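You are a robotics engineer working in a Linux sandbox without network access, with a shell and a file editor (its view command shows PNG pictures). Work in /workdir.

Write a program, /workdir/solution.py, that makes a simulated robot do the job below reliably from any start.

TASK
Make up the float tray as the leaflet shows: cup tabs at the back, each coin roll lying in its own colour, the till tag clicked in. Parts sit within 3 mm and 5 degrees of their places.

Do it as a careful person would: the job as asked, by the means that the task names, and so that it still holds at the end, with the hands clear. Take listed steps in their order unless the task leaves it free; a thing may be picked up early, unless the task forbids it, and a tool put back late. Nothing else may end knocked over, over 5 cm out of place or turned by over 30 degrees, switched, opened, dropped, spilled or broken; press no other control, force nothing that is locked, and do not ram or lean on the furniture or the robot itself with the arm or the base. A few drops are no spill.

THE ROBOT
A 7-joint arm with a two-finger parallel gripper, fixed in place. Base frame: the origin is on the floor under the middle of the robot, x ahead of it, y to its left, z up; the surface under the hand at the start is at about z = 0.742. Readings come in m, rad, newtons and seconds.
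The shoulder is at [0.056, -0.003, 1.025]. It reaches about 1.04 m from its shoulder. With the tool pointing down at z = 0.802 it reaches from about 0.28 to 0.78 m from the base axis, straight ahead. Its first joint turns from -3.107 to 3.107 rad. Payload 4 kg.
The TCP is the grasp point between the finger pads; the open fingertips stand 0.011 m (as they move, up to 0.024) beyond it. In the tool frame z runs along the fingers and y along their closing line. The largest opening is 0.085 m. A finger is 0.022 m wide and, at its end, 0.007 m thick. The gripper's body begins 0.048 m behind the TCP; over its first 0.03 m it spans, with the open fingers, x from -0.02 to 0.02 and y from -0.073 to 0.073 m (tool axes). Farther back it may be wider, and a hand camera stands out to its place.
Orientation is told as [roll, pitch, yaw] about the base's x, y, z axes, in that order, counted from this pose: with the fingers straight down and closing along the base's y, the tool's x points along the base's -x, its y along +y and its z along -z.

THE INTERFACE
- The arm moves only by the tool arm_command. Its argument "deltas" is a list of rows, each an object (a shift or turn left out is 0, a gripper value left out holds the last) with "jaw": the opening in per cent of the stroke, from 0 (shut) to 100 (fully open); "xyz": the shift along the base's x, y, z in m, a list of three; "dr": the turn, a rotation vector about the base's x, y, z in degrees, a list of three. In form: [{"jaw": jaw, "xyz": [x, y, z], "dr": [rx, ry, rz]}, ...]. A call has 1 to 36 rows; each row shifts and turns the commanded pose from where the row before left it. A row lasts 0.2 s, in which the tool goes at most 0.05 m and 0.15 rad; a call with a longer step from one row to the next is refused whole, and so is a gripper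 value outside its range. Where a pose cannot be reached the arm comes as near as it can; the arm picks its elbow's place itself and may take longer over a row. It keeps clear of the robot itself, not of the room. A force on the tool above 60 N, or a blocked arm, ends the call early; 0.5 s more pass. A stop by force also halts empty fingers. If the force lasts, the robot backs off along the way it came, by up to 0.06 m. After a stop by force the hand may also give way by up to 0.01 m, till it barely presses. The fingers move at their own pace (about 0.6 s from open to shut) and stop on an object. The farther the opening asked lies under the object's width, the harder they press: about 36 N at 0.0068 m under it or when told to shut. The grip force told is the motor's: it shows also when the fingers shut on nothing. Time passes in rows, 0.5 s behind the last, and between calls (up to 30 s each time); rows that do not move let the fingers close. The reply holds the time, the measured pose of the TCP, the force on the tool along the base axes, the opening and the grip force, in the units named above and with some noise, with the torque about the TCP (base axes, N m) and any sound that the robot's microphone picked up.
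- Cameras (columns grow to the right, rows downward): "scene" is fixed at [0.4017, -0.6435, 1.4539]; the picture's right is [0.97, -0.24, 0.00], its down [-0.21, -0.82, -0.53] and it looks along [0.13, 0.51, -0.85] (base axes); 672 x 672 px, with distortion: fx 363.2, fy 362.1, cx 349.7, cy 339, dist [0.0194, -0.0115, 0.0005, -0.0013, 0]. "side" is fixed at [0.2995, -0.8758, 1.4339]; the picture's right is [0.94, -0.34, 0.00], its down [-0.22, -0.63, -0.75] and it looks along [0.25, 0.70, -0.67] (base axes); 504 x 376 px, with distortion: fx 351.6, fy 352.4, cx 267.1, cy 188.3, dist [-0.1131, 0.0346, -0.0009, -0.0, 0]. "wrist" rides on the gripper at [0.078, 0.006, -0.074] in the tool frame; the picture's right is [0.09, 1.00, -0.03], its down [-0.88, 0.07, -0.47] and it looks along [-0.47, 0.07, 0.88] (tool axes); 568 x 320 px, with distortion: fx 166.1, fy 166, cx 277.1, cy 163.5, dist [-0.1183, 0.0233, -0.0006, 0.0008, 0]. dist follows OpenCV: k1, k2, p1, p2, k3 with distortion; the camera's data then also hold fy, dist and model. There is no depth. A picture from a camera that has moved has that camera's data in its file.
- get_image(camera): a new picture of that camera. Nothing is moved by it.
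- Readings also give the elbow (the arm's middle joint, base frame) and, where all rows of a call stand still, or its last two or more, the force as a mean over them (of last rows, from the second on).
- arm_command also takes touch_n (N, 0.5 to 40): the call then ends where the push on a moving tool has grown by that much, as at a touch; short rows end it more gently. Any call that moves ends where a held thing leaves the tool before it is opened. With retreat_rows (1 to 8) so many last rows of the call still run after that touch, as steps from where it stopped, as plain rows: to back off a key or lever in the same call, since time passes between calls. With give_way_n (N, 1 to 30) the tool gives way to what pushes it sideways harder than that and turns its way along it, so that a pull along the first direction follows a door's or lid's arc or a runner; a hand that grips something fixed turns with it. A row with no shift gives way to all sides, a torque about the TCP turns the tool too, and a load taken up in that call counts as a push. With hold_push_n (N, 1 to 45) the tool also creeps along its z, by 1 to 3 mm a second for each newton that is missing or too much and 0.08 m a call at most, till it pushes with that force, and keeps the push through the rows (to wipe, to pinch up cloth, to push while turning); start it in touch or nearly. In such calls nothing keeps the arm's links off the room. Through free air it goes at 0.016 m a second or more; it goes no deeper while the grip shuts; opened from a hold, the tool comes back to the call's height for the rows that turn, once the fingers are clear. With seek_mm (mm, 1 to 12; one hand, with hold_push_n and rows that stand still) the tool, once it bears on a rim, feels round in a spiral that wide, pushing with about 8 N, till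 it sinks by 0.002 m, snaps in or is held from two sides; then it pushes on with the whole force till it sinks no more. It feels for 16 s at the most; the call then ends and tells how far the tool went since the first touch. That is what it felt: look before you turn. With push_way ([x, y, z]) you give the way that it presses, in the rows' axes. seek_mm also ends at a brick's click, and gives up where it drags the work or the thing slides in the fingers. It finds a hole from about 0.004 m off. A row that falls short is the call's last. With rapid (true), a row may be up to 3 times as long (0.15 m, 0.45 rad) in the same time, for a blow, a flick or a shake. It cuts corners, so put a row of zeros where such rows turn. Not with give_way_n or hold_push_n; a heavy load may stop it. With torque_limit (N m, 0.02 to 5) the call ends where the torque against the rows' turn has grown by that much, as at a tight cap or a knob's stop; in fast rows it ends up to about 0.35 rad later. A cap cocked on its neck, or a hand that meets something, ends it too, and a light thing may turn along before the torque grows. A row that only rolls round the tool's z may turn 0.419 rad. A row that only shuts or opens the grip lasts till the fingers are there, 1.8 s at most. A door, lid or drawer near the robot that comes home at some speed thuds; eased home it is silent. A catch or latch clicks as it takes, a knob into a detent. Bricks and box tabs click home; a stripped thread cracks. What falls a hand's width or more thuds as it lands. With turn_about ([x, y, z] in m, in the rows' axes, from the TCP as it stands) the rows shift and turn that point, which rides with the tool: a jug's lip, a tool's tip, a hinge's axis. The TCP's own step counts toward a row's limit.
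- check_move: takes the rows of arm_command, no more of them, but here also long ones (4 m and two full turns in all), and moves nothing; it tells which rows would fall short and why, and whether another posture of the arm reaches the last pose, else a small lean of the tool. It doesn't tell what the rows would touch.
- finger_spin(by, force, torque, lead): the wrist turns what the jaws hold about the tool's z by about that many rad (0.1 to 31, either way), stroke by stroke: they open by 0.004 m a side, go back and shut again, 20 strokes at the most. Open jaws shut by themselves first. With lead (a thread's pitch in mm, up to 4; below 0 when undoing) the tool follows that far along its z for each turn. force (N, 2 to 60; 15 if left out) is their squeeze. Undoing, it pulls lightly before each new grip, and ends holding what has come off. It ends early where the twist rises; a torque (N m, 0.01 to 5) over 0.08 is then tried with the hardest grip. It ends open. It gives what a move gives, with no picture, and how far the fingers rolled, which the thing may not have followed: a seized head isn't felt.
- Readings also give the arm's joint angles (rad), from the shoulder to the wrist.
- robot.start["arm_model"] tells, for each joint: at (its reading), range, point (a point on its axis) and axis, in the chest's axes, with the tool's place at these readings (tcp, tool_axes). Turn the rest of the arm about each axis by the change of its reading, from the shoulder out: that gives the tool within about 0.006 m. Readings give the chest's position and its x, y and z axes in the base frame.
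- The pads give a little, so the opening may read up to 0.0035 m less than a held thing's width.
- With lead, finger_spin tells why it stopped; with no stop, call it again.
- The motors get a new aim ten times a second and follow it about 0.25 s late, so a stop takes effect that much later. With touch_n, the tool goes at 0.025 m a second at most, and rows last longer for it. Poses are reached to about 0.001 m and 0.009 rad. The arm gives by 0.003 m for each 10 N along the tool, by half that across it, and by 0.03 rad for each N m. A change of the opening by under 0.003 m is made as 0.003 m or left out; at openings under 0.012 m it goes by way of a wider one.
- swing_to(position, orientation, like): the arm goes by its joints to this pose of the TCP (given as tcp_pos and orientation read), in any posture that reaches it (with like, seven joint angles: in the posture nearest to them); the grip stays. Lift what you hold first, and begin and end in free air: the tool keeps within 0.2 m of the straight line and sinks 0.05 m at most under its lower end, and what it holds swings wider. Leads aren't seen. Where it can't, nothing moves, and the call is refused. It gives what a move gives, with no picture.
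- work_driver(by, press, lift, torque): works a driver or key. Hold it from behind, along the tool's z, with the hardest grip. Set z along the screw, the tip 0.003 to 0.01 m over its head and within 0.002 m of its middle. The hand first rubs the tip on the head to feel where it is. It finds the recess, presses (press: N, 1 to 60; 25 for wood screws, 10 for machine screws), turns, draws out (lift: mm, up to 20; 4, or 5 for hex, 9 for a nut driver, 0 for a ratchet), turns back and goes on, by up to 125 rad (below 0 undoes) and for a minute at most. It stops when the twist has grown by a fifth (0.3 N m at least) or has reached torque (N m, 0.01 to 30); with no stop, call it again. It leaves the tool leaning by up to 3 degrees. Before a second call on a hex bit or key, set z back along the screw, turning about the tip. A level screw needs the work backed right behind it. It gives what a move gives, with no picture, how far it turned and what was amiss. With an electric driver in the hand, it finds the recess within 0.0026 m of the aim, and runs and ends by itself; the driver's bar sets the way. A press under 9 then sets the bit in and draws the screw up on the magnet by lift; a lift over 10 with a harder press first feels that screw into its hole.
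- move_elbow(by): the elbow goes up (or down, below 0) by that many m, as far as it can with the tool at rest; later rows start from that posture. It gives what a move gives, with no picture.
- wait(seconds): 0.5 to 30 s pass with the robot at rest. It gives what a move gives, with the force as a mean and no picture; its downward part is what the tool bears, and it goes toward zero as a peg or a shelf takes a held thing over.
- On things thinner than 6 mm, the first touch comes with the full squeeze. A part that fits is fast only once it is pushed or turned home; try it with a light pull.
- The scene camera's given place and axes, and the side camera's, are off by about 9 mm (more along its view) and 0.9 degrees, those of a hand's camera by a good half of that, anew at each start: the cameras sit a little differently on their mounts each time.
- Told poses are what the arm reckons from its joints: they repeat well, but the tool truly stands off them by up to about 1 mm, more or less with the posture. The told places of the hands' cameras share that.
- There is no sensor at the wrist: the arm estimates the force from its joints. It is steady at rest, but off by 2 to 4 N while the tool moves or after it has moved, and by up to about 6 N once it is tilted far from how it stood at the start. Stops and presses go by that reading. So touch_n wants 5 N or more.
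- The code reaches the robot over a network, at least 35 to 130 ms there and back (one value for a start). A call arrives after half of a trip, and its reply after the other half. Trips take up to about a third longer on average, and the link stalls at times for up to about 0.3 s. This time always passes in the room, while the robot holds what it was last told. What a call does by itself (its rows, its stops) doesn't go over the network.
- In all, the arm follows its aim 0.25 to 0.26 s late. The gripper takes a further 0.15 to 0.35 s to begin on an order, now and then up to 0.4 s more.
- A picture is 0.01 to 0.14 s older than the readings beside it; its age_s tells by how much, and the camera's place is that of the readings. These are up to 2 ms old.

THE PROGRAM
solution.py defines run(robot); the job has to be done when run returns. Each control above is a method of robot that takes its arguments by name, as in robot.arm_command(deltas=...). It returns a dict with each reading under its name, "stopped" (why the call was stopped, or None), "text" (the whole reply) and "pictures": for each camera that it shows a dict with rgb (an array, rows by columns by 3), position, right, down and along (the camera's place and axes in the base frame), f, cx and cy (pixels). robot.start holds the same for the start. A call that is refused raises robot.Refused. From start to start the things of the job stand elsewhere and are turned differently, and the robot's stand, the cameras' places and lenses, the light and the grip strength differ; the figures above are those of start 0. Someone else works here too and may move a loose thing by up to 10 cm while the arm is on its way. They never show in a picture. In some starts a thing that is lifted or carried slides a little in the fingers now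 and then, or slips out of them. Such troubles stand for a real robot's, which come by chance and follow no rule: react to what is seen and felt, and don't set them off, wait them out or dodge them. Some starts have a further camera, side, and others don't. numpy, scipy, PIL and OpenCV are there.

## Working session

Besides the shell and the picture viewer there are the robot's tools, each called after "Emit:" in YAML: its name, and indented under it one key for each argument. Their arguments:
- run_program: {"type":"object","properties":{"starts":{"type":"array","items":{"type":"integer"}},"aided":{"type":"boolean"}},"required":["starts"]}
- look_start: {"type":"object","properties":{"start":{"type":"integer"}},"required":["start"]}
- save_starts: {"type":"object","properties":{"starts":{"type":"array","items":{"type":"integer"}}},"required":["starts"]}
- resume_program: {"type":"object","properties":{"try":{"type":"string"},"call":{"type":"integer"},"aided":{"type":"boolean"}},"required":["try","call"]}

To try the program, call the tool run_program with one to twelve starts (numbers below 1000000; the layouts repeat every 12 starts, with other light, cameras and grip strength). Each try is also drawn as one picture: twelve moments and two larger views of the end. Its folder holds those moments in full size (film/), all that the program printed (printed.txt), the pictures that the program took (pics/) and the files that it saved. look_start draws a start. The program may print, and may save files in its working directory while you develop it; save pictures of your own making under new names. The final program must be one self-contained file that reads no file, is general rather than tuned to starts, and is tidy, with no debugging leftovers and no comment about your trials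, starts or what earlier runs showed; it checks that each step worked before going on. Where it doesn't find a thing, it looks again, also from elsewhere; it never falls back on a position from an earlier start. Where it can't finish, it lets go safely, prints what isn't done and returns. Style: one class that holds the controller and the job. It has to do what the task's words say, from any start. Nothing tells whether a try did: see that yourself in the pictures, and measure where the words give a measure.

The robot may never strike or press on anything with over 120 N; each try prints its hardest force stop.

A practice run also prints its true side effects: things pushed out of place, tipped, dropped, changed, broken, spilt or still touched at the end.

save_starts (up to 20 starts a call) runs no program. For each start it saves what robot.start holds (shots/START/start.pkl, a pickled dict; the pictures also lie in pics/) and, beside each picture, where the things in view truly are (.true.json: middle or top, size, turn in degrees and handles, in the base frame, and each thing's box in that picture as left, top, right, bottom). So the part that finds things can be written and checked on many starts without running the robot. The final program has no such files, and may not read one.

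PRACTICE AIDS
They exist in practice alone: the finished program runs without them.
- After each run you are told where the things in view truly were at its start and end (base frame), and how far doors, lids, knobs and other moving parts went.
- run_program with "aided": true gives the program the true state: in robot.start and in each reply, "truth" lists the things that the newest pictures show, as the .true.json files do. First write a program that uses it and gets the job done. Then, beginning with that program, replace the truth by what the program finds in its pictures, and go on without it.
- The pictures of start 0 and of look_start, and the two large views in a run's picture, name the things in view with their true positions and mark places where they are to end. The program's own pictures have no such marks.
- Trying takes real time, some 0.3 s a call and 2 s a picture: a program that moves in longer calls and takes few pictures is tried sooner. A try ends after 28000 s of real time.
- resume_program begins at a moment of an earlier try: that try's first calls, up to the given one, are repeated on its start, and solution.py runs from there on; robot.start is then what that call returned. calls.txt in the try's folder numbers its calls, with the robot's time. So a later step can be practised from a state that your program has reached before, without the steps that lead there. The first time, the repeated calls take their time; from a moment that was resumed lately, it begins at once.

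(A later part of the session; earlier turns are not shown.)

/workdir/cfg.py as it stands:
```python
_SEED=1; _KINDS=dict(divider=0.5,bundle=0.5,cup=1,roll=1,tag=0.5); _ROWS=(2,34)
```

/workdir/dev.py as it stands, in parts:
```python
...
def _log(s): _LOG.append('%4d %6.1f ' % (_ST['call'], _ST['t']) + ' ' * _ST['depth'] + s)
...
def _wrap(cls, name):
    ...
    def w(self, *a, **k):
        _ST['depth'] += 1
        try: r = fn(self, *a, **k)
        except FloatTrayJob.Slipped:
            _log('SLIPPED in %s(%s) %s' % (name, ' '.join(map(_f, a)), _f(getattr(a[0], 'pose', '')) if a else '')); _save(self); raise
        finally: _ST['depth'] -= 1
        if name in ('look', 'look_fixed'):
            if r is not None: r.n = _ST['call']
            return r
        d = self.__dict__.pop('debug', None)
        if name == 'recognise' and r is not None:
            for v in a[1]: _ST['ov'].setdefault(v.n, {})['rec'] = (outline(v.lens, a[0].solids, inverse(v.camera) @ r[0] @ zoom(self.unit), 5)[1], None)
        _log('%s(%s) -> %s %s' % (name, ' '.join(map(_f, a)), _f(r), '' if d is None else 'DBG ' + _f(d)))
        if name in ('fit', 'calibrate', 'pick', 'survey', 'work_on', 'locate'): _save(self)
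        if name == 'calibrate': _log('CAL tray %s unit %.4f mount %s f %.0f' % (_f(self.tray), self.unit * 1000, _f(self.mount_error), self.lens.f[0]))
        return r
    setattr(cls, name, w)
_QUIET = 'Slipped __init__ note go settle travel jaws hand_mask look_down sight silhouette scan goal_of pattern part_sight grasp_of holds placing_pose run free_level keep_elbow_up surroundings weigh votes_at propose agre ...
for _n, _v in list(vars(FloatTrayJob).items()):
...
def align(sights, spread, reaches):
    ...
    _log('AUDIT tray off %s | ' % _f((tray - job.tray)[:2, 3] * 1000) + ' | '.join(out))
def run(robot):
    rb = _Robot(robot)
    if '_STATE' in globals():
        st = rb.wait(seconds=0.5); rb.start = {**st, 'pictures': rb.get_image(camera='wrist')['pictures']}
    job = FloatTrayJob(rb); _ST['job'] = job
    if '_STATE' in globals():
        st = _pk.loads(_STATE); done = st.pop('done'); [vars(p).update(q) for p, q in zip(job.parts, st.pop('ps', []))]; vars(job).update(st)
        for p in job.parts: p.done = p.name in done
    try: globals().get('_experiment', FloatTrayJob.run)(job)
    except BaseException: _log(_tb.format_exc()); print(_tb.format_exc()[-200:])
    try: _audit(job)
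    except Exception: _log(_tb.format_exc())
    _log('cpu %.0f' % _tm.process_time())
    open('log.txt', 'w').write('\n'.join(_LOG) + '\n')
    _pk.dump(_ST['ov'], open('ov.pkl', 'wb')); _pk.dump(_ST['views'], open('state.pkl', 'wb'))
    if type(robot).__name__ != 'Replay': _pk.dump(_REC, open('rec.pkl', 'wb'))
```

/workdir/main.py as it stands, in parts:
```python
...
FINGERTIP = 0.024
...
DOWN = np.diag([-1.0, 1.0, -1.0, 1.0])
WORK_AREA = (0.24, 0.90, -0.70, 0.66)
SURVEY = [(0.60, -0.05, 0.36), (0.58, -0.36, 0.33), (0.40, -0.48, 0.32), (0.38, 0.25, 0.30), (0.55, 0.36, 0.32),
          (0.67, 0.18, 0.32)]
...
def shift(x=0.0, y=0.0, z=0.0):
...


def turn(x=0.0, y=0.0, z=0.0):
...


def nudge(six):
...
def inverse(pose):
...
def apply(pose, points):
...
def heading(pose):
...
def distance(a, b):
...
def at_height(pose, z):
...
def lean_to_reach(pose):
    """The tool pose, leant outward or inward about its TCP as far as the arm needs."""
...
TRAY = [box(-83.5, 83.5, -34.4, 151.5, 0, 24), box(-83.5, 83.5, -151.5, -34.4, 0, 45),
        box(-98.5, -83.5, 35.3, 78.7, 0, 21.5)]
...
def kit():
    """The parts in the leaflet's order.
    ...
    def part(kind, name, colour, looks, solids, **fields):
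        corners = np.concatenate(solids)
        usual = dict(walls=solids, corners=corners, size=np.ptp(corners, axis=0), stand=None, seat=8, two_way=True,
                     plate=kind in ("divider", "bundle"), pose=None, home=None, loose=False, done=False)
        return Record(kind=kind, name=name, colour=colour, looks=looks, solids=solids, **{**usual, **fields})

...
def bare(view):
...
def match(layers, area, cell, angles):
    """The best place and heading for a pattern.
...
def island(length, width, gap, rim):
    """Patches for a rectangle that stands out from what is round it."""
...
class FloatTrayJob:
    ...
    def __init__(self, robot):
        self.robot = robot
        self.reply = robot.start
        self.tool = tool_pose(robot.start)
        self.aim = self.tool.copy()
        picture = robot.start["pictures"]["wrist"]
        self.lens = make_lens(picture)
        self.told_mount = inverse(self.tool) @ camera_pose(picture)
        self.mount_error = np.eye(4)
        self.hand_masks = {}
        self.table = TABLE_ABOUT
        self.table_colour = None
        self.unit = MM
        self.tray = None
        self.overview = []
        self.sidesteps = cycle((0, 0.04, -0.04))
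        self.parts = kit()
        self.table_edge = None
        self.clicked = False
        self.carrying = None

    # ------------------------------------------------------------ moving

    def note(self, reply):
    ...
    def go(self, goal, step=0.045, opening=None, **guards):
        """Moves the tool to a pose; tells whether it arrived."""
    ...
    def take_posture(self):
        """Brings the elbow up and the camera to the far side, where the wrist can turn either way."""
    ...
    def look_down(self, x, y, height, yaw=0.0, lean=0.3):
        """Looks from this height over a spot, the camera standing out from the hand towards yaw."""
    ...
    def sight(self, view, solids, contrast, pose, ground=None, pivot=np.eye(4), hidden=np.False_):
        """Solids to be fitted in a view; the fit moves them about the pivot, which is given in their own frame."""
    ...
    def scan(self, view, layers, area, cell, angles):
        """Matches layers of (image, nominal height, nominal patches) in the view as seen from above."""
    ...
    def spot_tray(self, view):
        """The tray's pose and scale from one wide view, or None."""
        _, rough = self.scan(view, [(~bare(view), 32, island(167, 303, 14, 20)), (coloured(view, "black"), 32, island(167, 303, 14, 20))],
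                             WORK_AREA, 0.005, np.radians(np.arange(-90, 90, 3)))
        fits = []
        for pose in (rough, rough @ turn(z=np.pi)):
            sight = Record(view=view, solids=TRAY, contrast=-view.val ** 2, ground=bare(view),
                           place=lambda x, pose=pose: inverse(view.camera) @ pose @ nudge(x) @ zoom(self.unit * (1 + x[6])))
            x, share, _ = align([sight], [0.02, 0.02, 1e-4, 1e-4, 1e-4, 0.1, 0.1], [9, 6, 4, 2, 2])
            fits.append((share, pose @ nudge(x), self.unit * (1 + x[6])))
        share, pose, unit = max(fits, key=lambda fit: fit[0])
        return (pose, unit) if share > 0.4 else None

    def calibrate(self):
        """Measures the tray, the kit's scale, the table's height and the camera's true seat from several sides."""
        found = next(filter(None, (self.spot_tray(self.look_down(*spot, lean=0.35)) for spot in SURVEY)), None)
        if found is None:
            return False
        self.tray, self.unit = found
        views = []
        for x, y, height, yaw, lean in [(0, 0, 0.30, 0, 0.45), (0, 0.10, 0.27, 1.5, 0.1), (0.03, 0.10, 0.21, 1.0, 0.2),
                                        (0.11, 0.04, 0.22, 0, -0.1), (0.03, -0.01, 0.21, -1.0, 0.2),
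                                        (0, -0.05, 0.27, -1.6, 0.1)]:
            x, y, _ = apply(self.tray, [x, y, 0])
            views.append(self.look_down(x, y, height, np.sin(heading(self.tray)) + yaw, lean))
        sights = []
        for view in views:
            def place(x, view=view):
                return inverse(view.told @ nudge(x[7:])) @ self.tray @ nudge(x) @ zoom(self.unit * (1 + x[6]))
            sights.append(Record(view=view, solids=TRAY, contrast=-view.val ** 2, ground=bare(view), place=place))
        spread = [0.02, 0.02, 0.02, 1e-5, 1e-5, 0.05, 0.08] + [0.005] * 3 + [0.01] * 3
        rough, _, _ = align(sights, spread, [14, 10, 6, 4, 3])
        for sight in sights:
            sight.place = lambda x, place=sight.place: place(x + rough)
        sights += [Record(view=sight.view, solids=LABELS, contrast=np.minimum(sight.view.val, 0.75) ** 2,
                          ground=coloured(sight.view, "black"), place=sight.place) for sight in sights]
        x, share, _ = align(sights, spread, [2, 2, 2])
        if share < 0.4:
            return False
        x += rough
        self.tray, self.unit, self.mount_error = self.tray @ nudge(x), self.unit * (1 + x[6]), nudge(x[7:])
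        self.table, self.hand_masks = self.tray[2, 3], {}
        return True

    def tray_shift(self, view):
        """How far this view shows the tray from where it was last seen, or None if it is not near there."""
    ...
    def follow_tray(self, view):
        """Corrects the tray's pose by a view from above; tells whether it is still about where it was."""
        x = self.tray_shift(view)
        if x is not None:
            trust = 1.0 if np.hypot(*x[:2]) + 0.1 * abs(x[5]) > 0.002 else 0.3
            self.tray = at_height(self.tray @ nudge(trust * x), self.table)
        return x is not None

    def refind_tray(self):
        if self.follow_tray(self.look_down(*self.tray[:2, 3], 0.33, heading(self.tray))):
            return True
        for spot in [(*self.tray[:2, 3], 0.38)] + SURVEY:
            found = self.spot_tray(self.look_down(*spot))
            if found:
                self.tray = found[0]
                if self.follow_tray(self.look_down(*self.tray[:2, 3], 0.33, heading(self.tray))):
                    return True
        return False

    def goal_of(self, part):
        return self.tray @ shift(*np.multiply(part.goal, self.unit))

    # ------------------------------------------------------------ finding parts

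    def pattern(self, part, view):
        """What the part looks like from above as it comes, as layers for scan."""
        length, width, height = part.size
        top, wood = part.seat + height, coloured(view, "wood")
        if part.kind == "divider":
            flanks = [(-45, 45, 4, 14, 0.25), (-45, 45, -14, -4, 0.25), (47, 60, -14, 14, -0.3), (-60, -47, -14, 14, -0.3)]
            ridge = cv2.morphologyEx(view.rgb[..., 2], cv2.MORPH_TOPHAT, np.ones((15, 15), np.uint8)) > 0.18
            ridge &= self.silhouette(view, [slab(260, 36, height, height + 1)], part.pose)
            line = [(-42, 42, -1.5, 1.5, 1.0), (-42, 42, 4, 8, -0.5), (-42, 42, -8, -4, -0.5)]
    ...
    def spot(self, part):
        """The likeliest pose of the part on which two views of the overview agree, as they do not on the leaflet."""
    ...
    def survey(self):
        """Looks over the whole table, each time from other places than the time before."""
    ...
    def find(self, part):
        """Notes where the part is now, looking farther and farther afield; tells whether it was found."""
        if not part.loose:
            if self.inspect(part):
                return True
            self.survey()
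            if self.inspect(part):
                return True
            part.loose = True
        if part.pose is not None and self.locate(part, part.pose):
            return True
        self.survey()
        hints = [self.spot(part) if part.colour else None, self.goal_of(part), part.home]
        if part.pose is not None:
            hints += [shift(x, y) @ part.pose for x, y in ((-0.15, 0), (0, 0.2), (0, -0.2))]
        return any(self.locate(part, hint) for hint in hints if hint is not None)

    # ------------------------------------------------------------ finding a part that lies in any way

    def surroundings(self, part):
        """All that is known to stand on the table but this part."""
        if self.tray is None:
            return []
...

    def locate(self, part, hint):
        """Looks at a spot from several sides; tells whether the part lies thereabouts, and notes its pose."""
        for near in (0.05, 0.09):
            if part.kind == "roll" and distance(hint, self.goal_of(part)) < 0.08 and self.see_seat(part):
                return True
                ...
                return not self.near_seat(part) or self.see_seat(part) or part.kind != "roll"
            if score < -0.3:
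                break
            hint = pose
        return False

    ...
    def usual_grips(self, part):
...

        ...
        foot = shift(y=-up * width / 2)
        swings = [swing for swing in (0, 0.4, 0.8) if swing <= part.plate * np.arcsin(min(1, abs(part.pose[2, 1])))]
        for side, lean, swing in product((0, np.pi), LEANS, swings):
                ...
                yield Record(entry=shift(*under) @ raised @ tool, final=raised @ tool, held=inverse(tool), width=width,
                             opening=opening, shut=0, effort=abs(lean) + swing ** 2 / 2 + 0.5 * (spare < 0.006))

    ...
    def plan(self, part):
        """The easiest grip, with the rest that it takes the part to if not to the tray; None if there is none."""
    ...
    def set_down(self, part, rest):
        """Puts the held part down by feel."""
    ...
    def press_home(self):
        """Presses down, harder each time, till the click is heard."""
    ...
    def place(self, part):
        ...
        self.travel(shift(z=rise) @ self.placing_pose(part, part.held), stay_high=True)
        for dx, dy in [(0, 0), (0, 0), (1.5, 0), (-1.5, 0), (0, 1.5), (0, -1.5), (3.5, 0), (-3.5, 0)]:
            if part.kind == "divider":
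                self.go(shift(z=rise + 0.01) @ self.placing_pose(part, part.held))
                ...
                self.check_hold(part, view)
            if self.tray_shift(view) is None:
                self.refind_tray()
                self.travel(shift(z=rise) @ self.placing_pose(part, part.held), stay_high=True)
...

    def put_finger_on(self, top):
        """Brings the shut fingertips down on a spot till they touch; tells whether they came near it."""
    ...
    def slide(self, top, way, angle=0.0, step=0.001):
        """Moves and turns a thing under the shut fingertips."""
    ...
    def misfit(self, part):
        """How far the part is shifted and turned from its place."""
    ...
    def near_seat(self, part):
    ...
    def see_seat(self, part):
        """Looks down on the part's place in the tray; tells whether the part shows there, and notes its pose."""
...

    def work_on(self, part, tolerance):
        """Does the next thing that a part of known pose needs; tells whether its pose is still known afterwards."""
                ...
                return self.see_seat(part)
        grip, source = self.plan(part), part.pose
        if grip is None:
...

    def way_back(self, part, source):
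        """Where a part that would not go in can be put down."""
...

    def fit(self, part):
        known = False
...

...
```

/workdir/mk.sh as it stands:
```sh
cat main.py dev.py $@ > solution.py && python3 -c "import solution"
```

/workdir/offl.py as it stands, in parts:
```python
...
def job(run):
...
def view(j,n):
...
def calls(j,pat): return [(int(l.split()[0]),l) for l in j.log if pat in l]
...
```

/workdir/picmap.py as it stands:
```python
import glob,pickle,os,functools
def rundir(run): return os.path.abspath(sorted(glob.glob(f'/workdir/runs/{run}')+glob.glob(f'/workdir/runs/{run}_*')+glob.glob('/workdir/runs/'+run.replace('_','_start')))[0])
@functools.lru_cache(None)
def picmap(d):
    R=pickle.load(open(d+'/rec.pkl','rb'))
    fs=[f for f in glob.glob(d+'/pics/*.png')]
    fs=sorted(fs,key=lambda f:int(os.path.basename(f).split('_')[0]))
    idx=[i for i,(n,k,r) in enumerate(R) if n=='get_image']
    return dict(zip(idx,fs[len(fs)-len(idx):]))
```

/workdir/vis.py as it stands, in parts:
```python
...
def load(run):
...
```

```bash
cd /workdir && cat > acc.py <<'EOF'
# acc.py runs...: see_seat measurement against truth (aided runs)
import sys,re,pickle,numpy as np
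from picmap import rundir
import main as M
N=dict(purple='two pound', red='one pound', yellow='fifty pence', green='twenty pence', blue='ten pence', orange='two pence', teal='five pound note', brown='ten pound note', violet='twenty pound note', pink='gift')
K={p.name:p for p in M.kit()}; E={}
for run in sys.argv[1:]:
    d=rundir(run); R=pickle.load(open(d+'/rec.pkl','rb')); S=pickle.load(open(d+'/state.pkl','rb'))
    st=pickle.loads(S[min(S)]); print('==',run,'f %.0f'%R[0][2]['pictures']['wrist']['f']); last=None
    for l in open(d+'/log.txt'):
        m=re.match(r'\s*(\d+).*see_seat\((\w+ \w+)\) -> True DBG \[<(\S+) (\S+) ',l)
        if not m or not K[m[2]].colour: continue
        p=K[m[2]]; tr=R[int(m[1])][2]['truth']; T={e['name']:e for e in (tr['things'] if isinstance(tr,dict) else tr)}
        tray=st['tray'].copy(); tray[:2,3]=T['float tray']['centre'][:2]; tray=tray@M.shift(x=7.5*st['unit'])
        def off(kind):
            e=[v for k,v in T.items() if k.startswith(N[p.colour]) and kind in k]
            return (M.apply(M.inverse(tray),e[0]['centre'])[:2]-np.array(p.goal[:2])*st['unit'])*1000 if e else np.full(2,np.nan)
        t=off(p.kind); me=np.array([float(m[3]),float(m[4])])
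        E.setdefault(p.name,[]).append((*(me-t),*(t if last!=p.name else [np.nan]*2)))
        if p.kind=='roll': print(('\n%-7s'%p.colour if last!=p.name else ' ')+'[m %.1f %.1f t %.1f %.1f c %.1f %.1f]'%(*me,*t,*off('cup')),end='')
        last=p.name
    print()
np.set_printoptions(precision=1,suppress=True)
import warnings; warnings.simplefilter('ignore')
for k,v in E.items(): print(k.ljust(14),'meas-truth, first truth: mean',np.nanmean(v,0),'sd',np.nanstd(v,0))
EOF
python3 acc.py 014_0 014_1 014_4 014_5 014_8 | grep -v '^$'
```

```text
== 014_0 f 166
purple [m 0.9 0.9 t 0.3 1.3 c 0.7 0.3]
red    [m 1.3 -0.1 t 0.4 0.6 c 0.1 1.5]
yellow [m 0.7 -2.3 t 1.3 -2.0 c 0.2 0.8] [m 0.4 2.3 t 0.4 3.0 c 0.2 0.8] [m 0.5 -2.8 t 0.3 -2.4 c 0.2 0.8] [m 0.5 3.4 t 1.3 3.4 c 0.2 0.8] [m 0.6 -0.5 t 0.9 -1.1 c 0.2 0.8]
green  [m 0.6 -0.9 t 0.2 -0.1 c 0.2 -0.1]
blue   [m -0.5 1.6 t -0.7 2.0 c 0.6 1.4]
orange [m 0.7 -1.6 t 0.5 -1.5 c -0.3 0.4]
== 014_1 f 180
purple [m -0.3 -2.3 t 0.5 -1.9 c 0.2 0.0] [m -0.1 1.1 t -0.2 2.0 c 0.2 0.0]
red    [m -0.1 -0.3 t -0.4 -0.1 c 0.4 1.1]
yellow [m 0.4 -1.6 t 0.1 -1.1 c -0.4 1.9]
green  [m 0.0 0.3 t 0.4 0.4 c 0.4 0.4]
blue   [m 0.2 -2.2 t 0.2 -1.7 c -0.2 0.2] [m 0.4 1.5 t 0.5 2.4 c -0.2 0.2]
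orange [m -0.9 1.0 t -1.0 1.1 c 0.2 0.3]
== 014_4 f 181
purple [m 0.6 -1.6 t 0.8 -1.1 c 1.1 -0.2]
red    [m 0.8 -0.6 t 0.6 0.5 c 0.6 0.5]
yellow [m -0.4 0.4 t -1.1 0.5 c 1.4 1.8]
green  [m 1.5 -0.7 t 1.3 -0.6 c 0.7 0.7]
blue   [m 0.9 -1.4 t 0.2 -1.8 c 0.8 0.1]
orange [m 2.0 1.8 t 1.9 2.3 c -2.5 -1.5] [m -0.3 3.5 t -0.0 3.0 c -2.5 -1.5] [m -0.5 -1.5 t -0.3 -1.2 c -2.5 -1.5]
== 014_5 f 192
purple [m -1.8 -1.0 t -1.9 -0.3 c 0.1 -1.4] [m -0.3 -0.5 t -0.9 -0.4 c 0.1 -1.4]
red    [m -0.4 -0.4 t -0.5 0.3 c 0.4 -1.7]
yellow [m 0.4 -0.1 t -0.2 -0.1 c -0.2 -0.1]
green  [m 1.7 -0.1 t 1.2 -0.5 c 0.2 -1.5]
blue   [m 0.0 -0.7 t -0.4 0.1 c 0.6 -0.9]
orange [m -0.6 -0.8 t -1.1 -0.3 c -0.1 -1.3]
== 014_8 f 172
purple [m -0.7 3.4 t 0.1 3.6 c 1.1 0.6] [m -0.4 -0.5 t 0.1 0.6 c 1.1 0.6]
red    [m 1.3 -0.3 t -0.3 0.6 c -0.3 -0.4]
yellow [m -0.1 2.2 t -0.6 3.5 c -0.6 1.5] [m -1.1 0.2 t -1.6 0.6 c -0.6 1.5]
green  [m -0.2 -0.2 t 0.4 0.4 c 0.4 -0.6]
blue   [m 0.3 -0.6 t 0.0 0.4 c -1.0 0.4]
orange [m -0.2 1.7 t -1.3 2.4 c -0.3 1.3]
teal bundle    meas-truth, first truth: mean [ 0.4  0.  -0.4  0.2] sd [0.4 0.7 0.8 0.7]
brown bundle   meas-truth, first truth: mean [-0.2 -0.2 -0.   0. ] sd [0.1 0.7 0.4 0.9]
violet bundle  meas-truth, first truth: mean [ 0.1 -0.2 -0.2  0.1] sd [0.4 0.5 0.8 1. ]
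pink bundle    meas-truth, first truth: mean [nan nan nan nan] sd [nan nan nan nan]
purple cup     meas-truth, first truth: mean [-0.7 -0.1  0.6 -0.3] sd [0.4 0.4 0.4 0.6]
red cup        meas-truth, first truth: mean [ 0.  -0.1  0.1  0.2] sd [0.2 0.7 0.3 1.2]
yellow cup     meas-truth, first truth: mean [ 0.3  0.2 -0.   0. ] sd [0.3 0.4 0.4 0.7]
green cup      meas-truth, first truth: mean [-0.1 -0.4  0.4 -0.2] sd [0.4 0.3 0.2 0.8]
blue cup       meas-truth, first truth: mean [ 0.2 -0.6  0.2  0.3] sd [0.3 0.5 0.7 0.7]
orange cup     meas-truth, first truth: mean [ 0.1  0.3 -0.6 -0.6] sd [0.5 0.3 1.  0.8]
purple roll    meas-truth, first truth: mean [-0.1 -0.5 -0.   0.3] sd [0.5 0.3 1.  2. ]
red roll       meas-truth, first truth: mean [ 0.6 -0.7 -0.   0.4] sd [0.6 0.3 0.5 0.3]
yellow roll    meas-truth, first truth: mean [ 0.1 -0.3 -0.1  0.2] sd [0.5 0.5 0.8 1.9]
green roll     meas-truth, first truth: mean [ 0.  -0.2  0.7 -0.1] sd [0.4 0.4 0.5 0.4]
blue roll      meas-truth, first truth: mean [ 0.3 -0.5 -0.1 -0.2] sd [0.2 0.5 0.4 1.4]
orange roll    meas-truth, first truth: mean [ 0.2 -0.2 -0.2  0.8] sd [0.4 0.4 1.2 1.5]
```

```bash
cd /workdir && cp main.py main_v2b.py && python3 - <<'EOF'
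s=open('main.py').read()
def rep(a,b,n=1):
    global s
    assert s.count(a)==n,(a,s.count(a))
    s=s.replace(a,b)
def between(a,b,new):
    global s
    i=s.index(a); j=s.index(b,i); s=s[:i]+new+s[j:]

rep("WORK_AREA = (","PATIENCE = 3600\nWORK_AREA = (")
rep("""pose=None, home=None, loose=False, done=False)""","""pose=None, home=None, loose=False, done=False)""")

# tray
rep("""            self.tray = at_height(self.tray @ nudge(trust * x), self.table)
        return x is not None
""","""            self.move_tray(self.tray @ nudge(trust * x))
        return x is not None

    def move_tray(self, pose):
        change = at_height(pose, self.table) @ inverse(self.tray)
        self.tray = change @ self.tray
        for part in self.parts:
            if part.done:
                part.pose = change @ part.pose
""")
between("    def refind_tray(self):","    # ------------------------------------------------------------ finding parts",'''    def refind_tray(self):
        """Looks for the tray afresh, in case it has been moved."""
        wide = (self.spot_tray(self.look_down(*spot)) for spot in [(*self.tray[:2, 3], 0.34)] + SURVEY)
        pose, _ = next(filter(None, wide), (self.tray, None))
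        pose = pose @ turn(z=np.pi * (pose[:2, 0] @ self.tray[:2, 0] < 0))
        if distance(pose, self.tray) + 0.1 * abs(heading(inverse(pose) @ self.tray)) > 0.003:
            views = [self.look_down(*apply(pose, [0.02, y, 0])[:2], 0.25, heading(pose)) for y in (0.1, -0.1)]
            fits = []
            for guess in (self.tray, pose):
                sights = [self.sight(view, TRAY, -view.val ** 2, guess, bare(view)) for view in views]
                x, share, _ = align(sights, [0.004, 0.004, 1e-5, 1e-5, 1e-5, 0.03], [5, 3, 2, 2])
                fits.append((share, guess @ nudge(x)))
            self.move_tray(max(fits, key=lambda fit: fit[0])[1])

    def goal_of(self, part):
        """The part's place in the tray; a roll's lies midway between the middles of its cell and its cup."""
        return self.tray @ shift(*np.multiply(part.goal, self.unit)) @ shift(*self.cup_offset(part) / 2)

    def cup_offset(self, part):
        """How far the cup in which this part belongs sits from the middle of its cell."""
        cups = [cup for cup in self.parts if cup.kind == "cup" and cup.colour == part.colour and cup.done]
        return self.misfit(cups[0])[0][:2] if cups and part.kind == "roll" else np.zeros(2)

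''')

# find / locate with a last resort
between("        if part.pose is not None and self.locate(part, part.pose):","    # ------------------------------------------------------------ finding a part that lies",'''        doubtful = [(0.0, None)]
        if part.pose is not None and self.locate(part, part.pose, doubtful):
            return True
        self.survey()
        hints = [self.spot(part) if part.colour else None, self.goal_of(part), part.home]
        if part.pose is not None:
            hints += [shift(x, y) @ part.pose for x, y in ((-0.15, 0), (0, 0.2), (0, -0.2))]
        if any(self.locate(part, hint, doubtful) for hint in hints if hint is not None):
            return True
        pose = max(doubtful, key=lambda guess: guess[0])[1]
        part.pose = part.pose if pose is None else pose
        return pose is not None

''')
rep('''    def locate(self, part, hint):
        """Looks at a spot from several sides; tells whether the part lies thereabouts, and notes its pose."""
''','''    def locate(self, part, hint, doubtful):
        """Looks at a spot from several sides; tells whether the part lies thereabouts, and notes its pose.

        Poses that are not sure enough are added to doubtful with their scores.
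        """
''')
rep("""            if score < -0.3:
                break
            hint = pose
""","""            doubtful.append((score, pose))
            if score < -0.3:
                break
            hint = pose
""")
rep("for swing in (0, 0.4, 0.8) if","for swing in (0, 0.25, 0.5, 0.8) if")
rep("swing ** 2 / 2 +","2 * swing ** 2 +")

rep("""        for dx, dy in [(0, 0), (0, 0), (1.5, 0), (-1.5, 0), (0, 1.5), (0, -1.5), (3.5, 0), (-3.5, 0)]:
""","""        for attempt, (dx, dy) in enumerate([(0, 0), (0, 0), (1.5, 0), (-1.5, 0), (0, 1.5), (0, -1.5), (3.5, 0), (-3.5, 0)]):
""")
rep("""            if self.tray_shift(view) is None:
                self.refind_tray()""","""            if attempt == 1 or (attempt == 0 and self.tray_shift(view) is None):
                self.refind_tray()""")

between("    def work_on(self, part, tolerance):","        grip, source = self.plan(part), part.pose",'''    def sits_true(self, part, tolerance):
        offset, angles = self.misfit(part)
        worst = max(np.linalg.norm(offset[:2] + side * self.cup_offset(part)) for side in (0.5, -0.5))
        return not part.colour or (worst < tolerance and abs(angles[2]) < 28 * tolerance)

    def work_on(self, part, tolerance):
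        """Does the next thing that a part of known pose needs; tells whether its pose is still known afterwards."""
        top = part.pose @ shift(z=part.size[2] * self.unit)
        if self.near_seat(part):
            if part.kind == "tag" and not self.clicked and self.put_finger_on(top @ turn(z=np.pi / 2)):
                self.press_home()
            part.done = self.sits_true(part, tolerance)
            if part.done:
                return True
            if part.kind == "roll":
                # a thing that partly rolls goes less far than the finger on its top
                offset, angles = self.misfit(part)
                x, y = (self.tray[:3, :2] * offset[:2]).T
                self.slide(shift(*y / 4) @ top, -1.2 * x - 1.5 * y, -angles[2] * (abs(angles[2]) > 0.04))
                return self.see_seat(part)
''')
between("    def fit(self, part):","def run(robot):",'''    def fit(self, part, known):
        """Works on a part till it sits in its place, or cannot be found, or the tries are used up."""
        for attempt in range(12):
            if part.done or self.reply["t"] > PATIENCE or not (known or self.find(part)):
                return
            try:
                known = self.work_on(part, 0.0018 + 0.00008 * attempt)
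            except self.Slipped:
                known = False

    def review(self, parts):
        """Looks again at fitted parts, and puts right those that have been knocked since."""
        for part in parts:
            if part.done and part.colour:
                seen = self.see_seat(part)
                part.done = seen and self.sits_true(part, 0.0026)
                self.fit(part, seen)

    def make_up_tray(self):
        self.take_posture()
        if not (self.calibrate() or self.calibrate()):
            print("The float tray was not found.")
            return
        dividers, bundles, cups, rolls, tag = ([part for part in self.parts if part.kind == kind]
                                               for kind in ("divider", "bundle", "cup", "roll", "tag"))
        for step in (dividers, bundles, cups[:3], cups[3:], rolls, tag):
            if step[0] is not bundles[0] and step[0] is not cups[3]:
                self.survey()
            slips = self.slips
            for part in step + step:
                self.fit(part, False)
            self.review(rolls if step is tag and self.slips > slips else step[:-1])
            if not all(part.done for part in step):
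                return

    def clear_hand(self):
        """Puts down whatever is still held and lifts the hand away."""
        with suppress(self.Slipped, self.robot.Refused):
            if self.carrying:
                self.set_down(self.carrying, self.way_back(self.carrying, self.carrying.home))
        with suppress(self.Slipped, self.robot.Refused):
            self.go(lean_to_reach(at_height(self.aim, max(self.aim[2, 3], self.table + 0.2))))

    def run(self):
        try:
            self.make_up_tray()
        except Exception as trouble:
            print(f"Stopped early: {trouble!r}")
        self.clear_hand()
        missing = [part.name for part in self.parts if not part.done]
        print("Not done: " + ", ".join(missing) if missing else "The float tray is made up.")


''')
rep("""                self.carrying = None
                raise self.Slipped""","""                self.carrying = None
                self.slips += 1
                raise self.Slipped""")
rep("""        self.carrying = None

    # ---""","""        self.carrying = None
        self.slips = 0

    # ---""")
open('main.py','w').write(s)

d=open('dev.py').read()
d=d.replace("rests make_up_tray slot_dividers","rests move_tray cup_offset sits_true slot_dividers")
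d=d.replace("""        finally: _ST['depth'] -= 1""","""        except Exception:
            if name == 'make_up_tray': _log(_tb.format_exc())
            raise
        finally: _ST['depth'] -= 1""")
open('dev.py','w').write(d)
EOF
cat offl.py; cat replay.py
```

```text
# offline access to a run's views: j=job(run); v=view(j,n)
import pickle,cv2,numpy as np,importlib
import os
if os.path.exists("v/m.png"): os.remove("v/m.png")
from picmap import *
from main import *
class _Fake:
    class Refused(Exception): pass
    def get_image(s,camera):
        rep=s.R[s.n][2]
        for c,p in rep['pictures'].items(): p['rgb']=cv2.imread(picmap(s.d)[s.n])[...,::-1].copy()
        return rep
def job(run):
    r=_Fake(); r.d=rundir(run); r.R=pickle.load(open(r.d+'/rec.pkl','rb')); r.S=pickle.load(open(r.d+'/state.pkl','rb'))
    r.start=r.R[0][2] if 'wrist' in r.R[0][2]['pictures'] and 'tcp_pos' in r.R[0][2] else {**r.R[1][2],'pictures':{'wrist':{**r.R[2][2]['pictures']['wrist'],'rgb':np.zeros((320,568,3))}}}
    j=FloatTrayJob(r); j.log=open(r.d+'/log.txt').read().split('\n'); j.P={p.name:p for p in j.parts}; return j
def view(j,n):
    r=j.robot; ks=[c for c in r.S if c<=n]
    if ks:
        st=pickle.loads(r.S[max(ks)]); done=st.pop('done'); [vars(p).update(q) for p,q in zip(j.parts,st.pop('ps',[]))]; vars(j).update(st)
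        for p in j.parts: p.done=p.name in done
    r.n=n; j.reply=[x[2] for x in r.R[:n] if 'tcp_pos' in x[2]][-1]; j.tool=tool_pose(j.reply); v=j.look(); v.n=n; return v
def calls(j,pat): return [(int(l.split()[0]),l) for l in j.log if pat in l]
def save(ims,cols,sc=1):
    ims=[cv2.resize(np.clip(i if i.ndim==3 else np.dstack([i]*3),0,1).astype(np.float32),None,fx=sc,fy=sc) for i in ims]
    while len(ims)%cols: ims.append(ims[0]*0)
    cv2.imwrite('v/m.png',(np.vstack([np.hstack(ims[i:i+cols]) for i in range(0,len(ims),cols)])[...,::-1]*255).astype(np.uint8))
# replay.py run : feeds recorded replies to the current solution.py (writes rp/log.txt, rp/ov.pkl)
import sys,pickle,glob,cv2,os
from picmap import *
class Replay:
    class Refused(Exception): pass
    def __init__(s,run): s.d=rundir(run); s.R=pickle.load(open(s.d+'/rec.pkl','rb')); s.start=s.R[0][2]; s.i=0
    def __getattr__(s,name):
        def call(**kw):
            s.i+=1; n,k,rep=s.R[s.i]
            assert n==name,('diverged',s.i,n,name)
            for c,p in rep['pictures'].items(): p['rgb']=cv2.imread(picmap(s.d)[s.i])[...,::-1].copy()
            return rep
        return call
if __name__=='__main__':
    import solution
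    r=Replay(sys.argv[1]); os.makedirs('rp',exist_ok=True); os.chdir('rp'); solution.run(r)
```

```bash
cd /workdir && python3 - <<'EOF'
s=open('main.py').read()
def rep(a,b,n=1):
    global s
    assert s.count(a)==n,(a,s.count(a))
    s=s.replace(a,b)
rep("""                self.press_home()
            part.done = self.sits_true(part, tolerance)
""","""                self.press_home()
                # a tag that is already home does not click again
                self.clicked |= apply(inverse(self.goal_of(part)) @ self.tool, [0, 0, FINGERTIP])[2] < height + 0.002
            part.done = self.clicked if part.kind == "tag" else self.sits_true(part, tolerance)
""")
rep("""        top = part.pose @ shift(z=part.size[2] * self.unit)
        if self.near_seat""","""        height = part.size[2] * self.unit
        top = part.pose @ shift(z=height)
        if self.near_seat""")
open('main.py','w').write(s)
EOF
cat > ttray.py <<'EOF'
from offl import *
import sys
for run in sys.argv[1:]:
    j=job(run); out=[]
    for n,l in calls(j,'review()')[:6]:
        v=view(j,n); f=j.spot_tray(v)
        if f is None: out.append('None'); continue
        o=inverse(j.tray)@f[0]; out.append('%.1f %.1f y%.1f'%(*o[:2,3]*1000,np.degrees(heading(o))))
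    print(run,' | '.join(out))
EOF
OMP_NUM_THREADS=1 python3 ttray.py 013_2 013_6 013_9 013_12 014_0 014_1 014_3 014_4 014_5 014_8; nproc
```

```text
013_2 -7.6 -12.0 y179.9 | -0.6 0.6 y-0.0 | 0.6 0.1 y-0.0 | 0.5 0.6 y-0.2 | 0.6 0.8 y-0.1
013_6 0.5 0.1 y0.0 | 0.1 -0.3 y0.1 | 0.4 0.4 y-0.2 | 0.5 0.6 y-0.3 | 0.9 0.7 y-0.3
013_9 -0.0 0.2 y-0.0 | 0.2 0.1 y-0.1 | 0.5 0.4 y-0.0 | 0.7 -0.5 y-0.3 | 0.8 -0.4 y-0.1
013_12 0.3 0.1 y0.0 | 0.5 0.1 y-0.0 | 1.0 0.5 y-0.3 | 1.0 -0.2 y-0.5 | 1.1 0.2 y-0.4
014_0 -0.1 0.4 y0.1 | 0.0 0.2 y0.1 | 0.7 0.7 y-0.3 | 0.5 0.6 y-0.2 | 1.4 1.2 y-0.5
014_1 -0.2 -0.1 y0.0 | -0.3 -0.3 y0.0 | 0.3 -0.1 y-0.2 | -0.0 -0.1 y-0.0 | 1.2 -0.5 y-0.8
014_3 -0.1 0.2 y-0.0 | 0.1 0.2 y-0.1 | 0.3 0.4 y-0.0 | -0.2 -12.0 y-0.2 | -0.1 -12.0 y-0.0 | 0.1 -11.0 y0.0
014_4 -0.5 -0.3 y-0.1 | -0.2 1.0 y-0.0 | 0.2 0.7 y-0.1 | 0.5 0.4 y-0.1 | -0.2 1.4 y-0.1
014_5 -0.2 0.5 y-0.0 | -0.6 0.7 y-0.1 | 0.2 0.1 y-0.1 | -0.0 0.5 y-0.1 | 0.6 0.2 y-0.2
014_8 -0.3 0.7 y-0.0 | -0.3 0.6 y0.2 | 0.3 -1.6 y-0.1 | 0.4 -1.0 y-0.1 | 1.0 -1.1 y-0.3
2
```

```bash
cd /workdir && cat > ttray.py <<'EOF'
from offl import *
import sys,main
al=main.align; got=[]
def a2(*a):
    r=al(*a); got.append(r[1]); return r
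main.align=a2
for run in sys.argv[1:]:
    j=job(run); out=[]
    for n,l in calls(j,'spot_tray')[:1]+calls(j,'review()')[:1]:
        v=view(j,n); got.clear(); f=j.spot_tray(v)
        out.append('%.2f %.2f'%tuple(got))
    print(run,' | '.join(out))
EOF
OMP_NUM_THREADS=1 python3 ttray.py 013_2 013_6 013_9 013_12 014_0 014_1 014_4 014_5 014_8 012_7 011_10 011_11 011_3
```

```text
013_2 0.72 0.27 | 0.44 0.47
013_6 0.31 0.22 | 0.72 0.49
013_9 0.76 0.38 | 0.86 0.54
013_12 0.84 0.41 | 0.85 0.55
014_0 0.86 0.40 | 0.82 0.49
014_1 0.71 0.51 | 0.74 0.46
014_4 0.75 0.49 | 0.87 0.52
014_5 0.86 0.46 | 0.85 0.26
014_8 0.74 0.38 | 0.76 0.53
012_7 0.59 0.42 | 0.73 0.40
011_10 0.80 0.37
011_11 0.82 0.57
011_3 0.75 0.39
```

```bash
cd /workdir && for d in runs/01[1-4]_*; do grep -B2 "calibrate()" $d/log.txt | grep -o "share=.*" | tr '\n' ' '; echo; done | sort | uniq | head -30; python3 mo.py 2 1.2 013_6:3 013_2:101
```

```text
share=0.70 n=596 share=0.65 n=1131 
share=0.71 n=599 share=0.68 n=1164 
share=0.72 n=857 share=0.54 n=1356 
share=0.73 n=876 share=0.55 n=1364 
share=0.73 n=882 share=0.65 n=1554 
share=0.73 n=882 share=0.65 n=1561 
share=0.74 n=853 share=0.57 n=1374 
share=0.74 n=875 share=0.54 n=1339 
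share=0.75 n=814 share=0.55 n=1165 
share=0.76 n=826 share=0.65 n=1364 
share=0.76 n=833 share=0.57 n=1209 
share=0.76 n=957 share=0.59 n=1594 
share=0.76 n=963 share=0.62 n=1649 
share=0.77 n=872 share=0.58 n=1374 
share=0.77 n=988 share=0.60 n=1574 
share=0.77 n=993 share=0.61 n=1594 
share=0.79 n=1019 share=0.60 n=1571 
share=0.80 n=920 share=0.63 n=1391 
share=0.80 n=993 share=0.60 n=1538 
share=0.81 n=919 share=0.64 n=1399 
share=0.82 n=1028 share=0.60 n=1534 
share=0.83 n=1022 share=0.66 n=1616 
share=0.85 n=1042 share=0.65 n=1606 
share=0.85 n=955 share=0.58 n=1326 
share=0.85 n=959 share=0.59 n=1353 
share=0.87 n=1002 share=0.75 n=1745 
```

View /workdir/v/m.png

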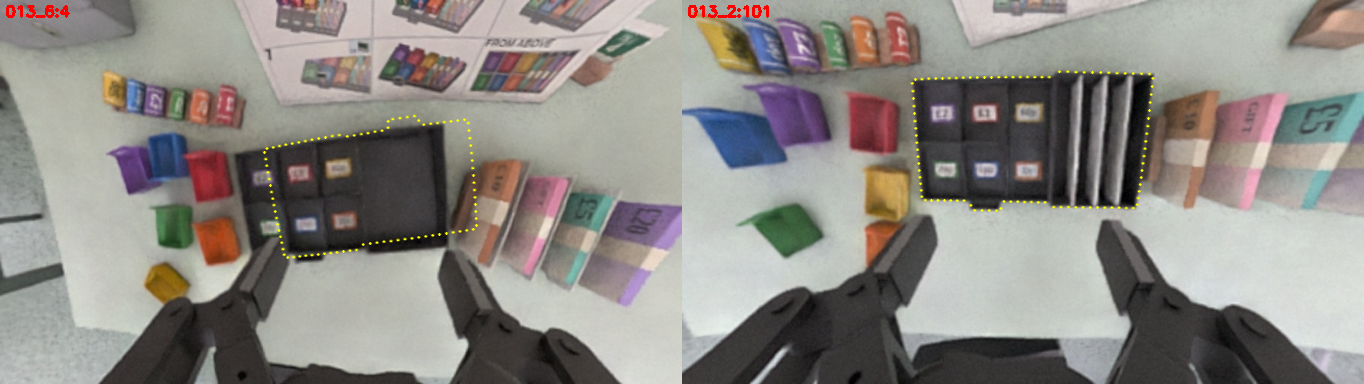

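```bash
cd /workdir && cat > ed.py <<'EOF'
s=open('main.py').read()
def rep(a,b,n=1):
    global s
    assert s.count(a)==n,(a,s.count(a))
    s=s.replace(a,b); open('main.py','w').write(s)
def between(a,b,new):
    global s
    i=s.index(a); j=s.index(b,i); s=s[:i]+new+s[j:]; open('main.py','w').write(s)
EOF
python3 - <<'EOF'
from ed import *
between("        _, rough = self.scan(view, [(~bare","            sight = Record(view=view, solids=TRAY",'''        dark, shape = (view.val < 0.65) & (view.sat * view.val < 0.12), island(167, 303, 14, 20)
        _, rough = self.scan(view, [(dark, 32, shape), (dark | ~bare(view), 32, shape)],
                             WORK_AREA, 0.005, np.radians(np.arange(-90, 90, 3)))
        fits = []
        for pose in (rough @ shift(y=y) @ turn(z=side) for y in np.arange(-2, 3) * 0.016 for side in (0, np.pi)):
''')
rep('''    def calibrate(self):
        """Measures the tray, the kit's scale, the table's height and the camera's true seat from several sides."""
        found = next(filter(None, (self.spot_tray(self.look_down(*spot, lean=0.35)) for spot in SURVEY)), None)
''','''    def calibrate(self, spot):
        """Looks for the tray from a spot; measures on it the kit's scale, the table's height and the camera's seat."""
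        found = self.spot_tray(self.look_down(*spot, lean=0.35))
''')
rep("        rough, _, _ = align(sights, spread, [14, 10, 6, 4, 3])","        rough, rim_share, _ = align(sights, spread, [14, 10, 6, 4, 3])")
rep("""        if share < 0.4:
            return False
        x += rough""","""        if rim_share < 0.55 or share < 0.4:
            return False
        x += rough""")
rep("if not (self.calibrate() or self.calibrate()):","if not any(self.calibrate(spot) for spot in SURVEY):")
EOF
sed -i "s/'%.2f %.2f'%tuple(got)/'%.2f %.2f'%(max(got[::2]),max(got[1::2]))/" ttray.py; OMP_NUM_THREADS=1 python3 ttray.py 013_2 013_6 013_9 013_12 014_0 014_1 014_4 014_5 014_8 012_7 011_10 011_11 011_3
echo "_SEED=2; _KINDS=dict(divider=0.6,bundle=0.6,cup=1,roll=1,tag=0.6); _ROWS=(7,20); _CAP=1100" > cfg.py; sh mk.sh ex3.py cfg.py
```

```text
013_2 0.71 0.26 | 0.76 0.51
013_6 0.70 0.29 | 0.73 0.49
013_9 0.77 0.38 | 0.86 0.54
013_12 0.86 0.41 | 0.87 0.56
014_0 0.89 0.43 | 0.82 0.54
014_1 0.73 0.53 | 0.75 0.48
014_4 0.74 0.48 | 0.85 0.51
014_5 0.86 0.37 | 0.88 0.26
014_8 0.71 0.51 | 0.77 0.52
012_7 0.60 0.43 | 0.72 0.42
011_10 0.78 0.45
011_11 0.82 0.57
011_3 0.75 0.46
```

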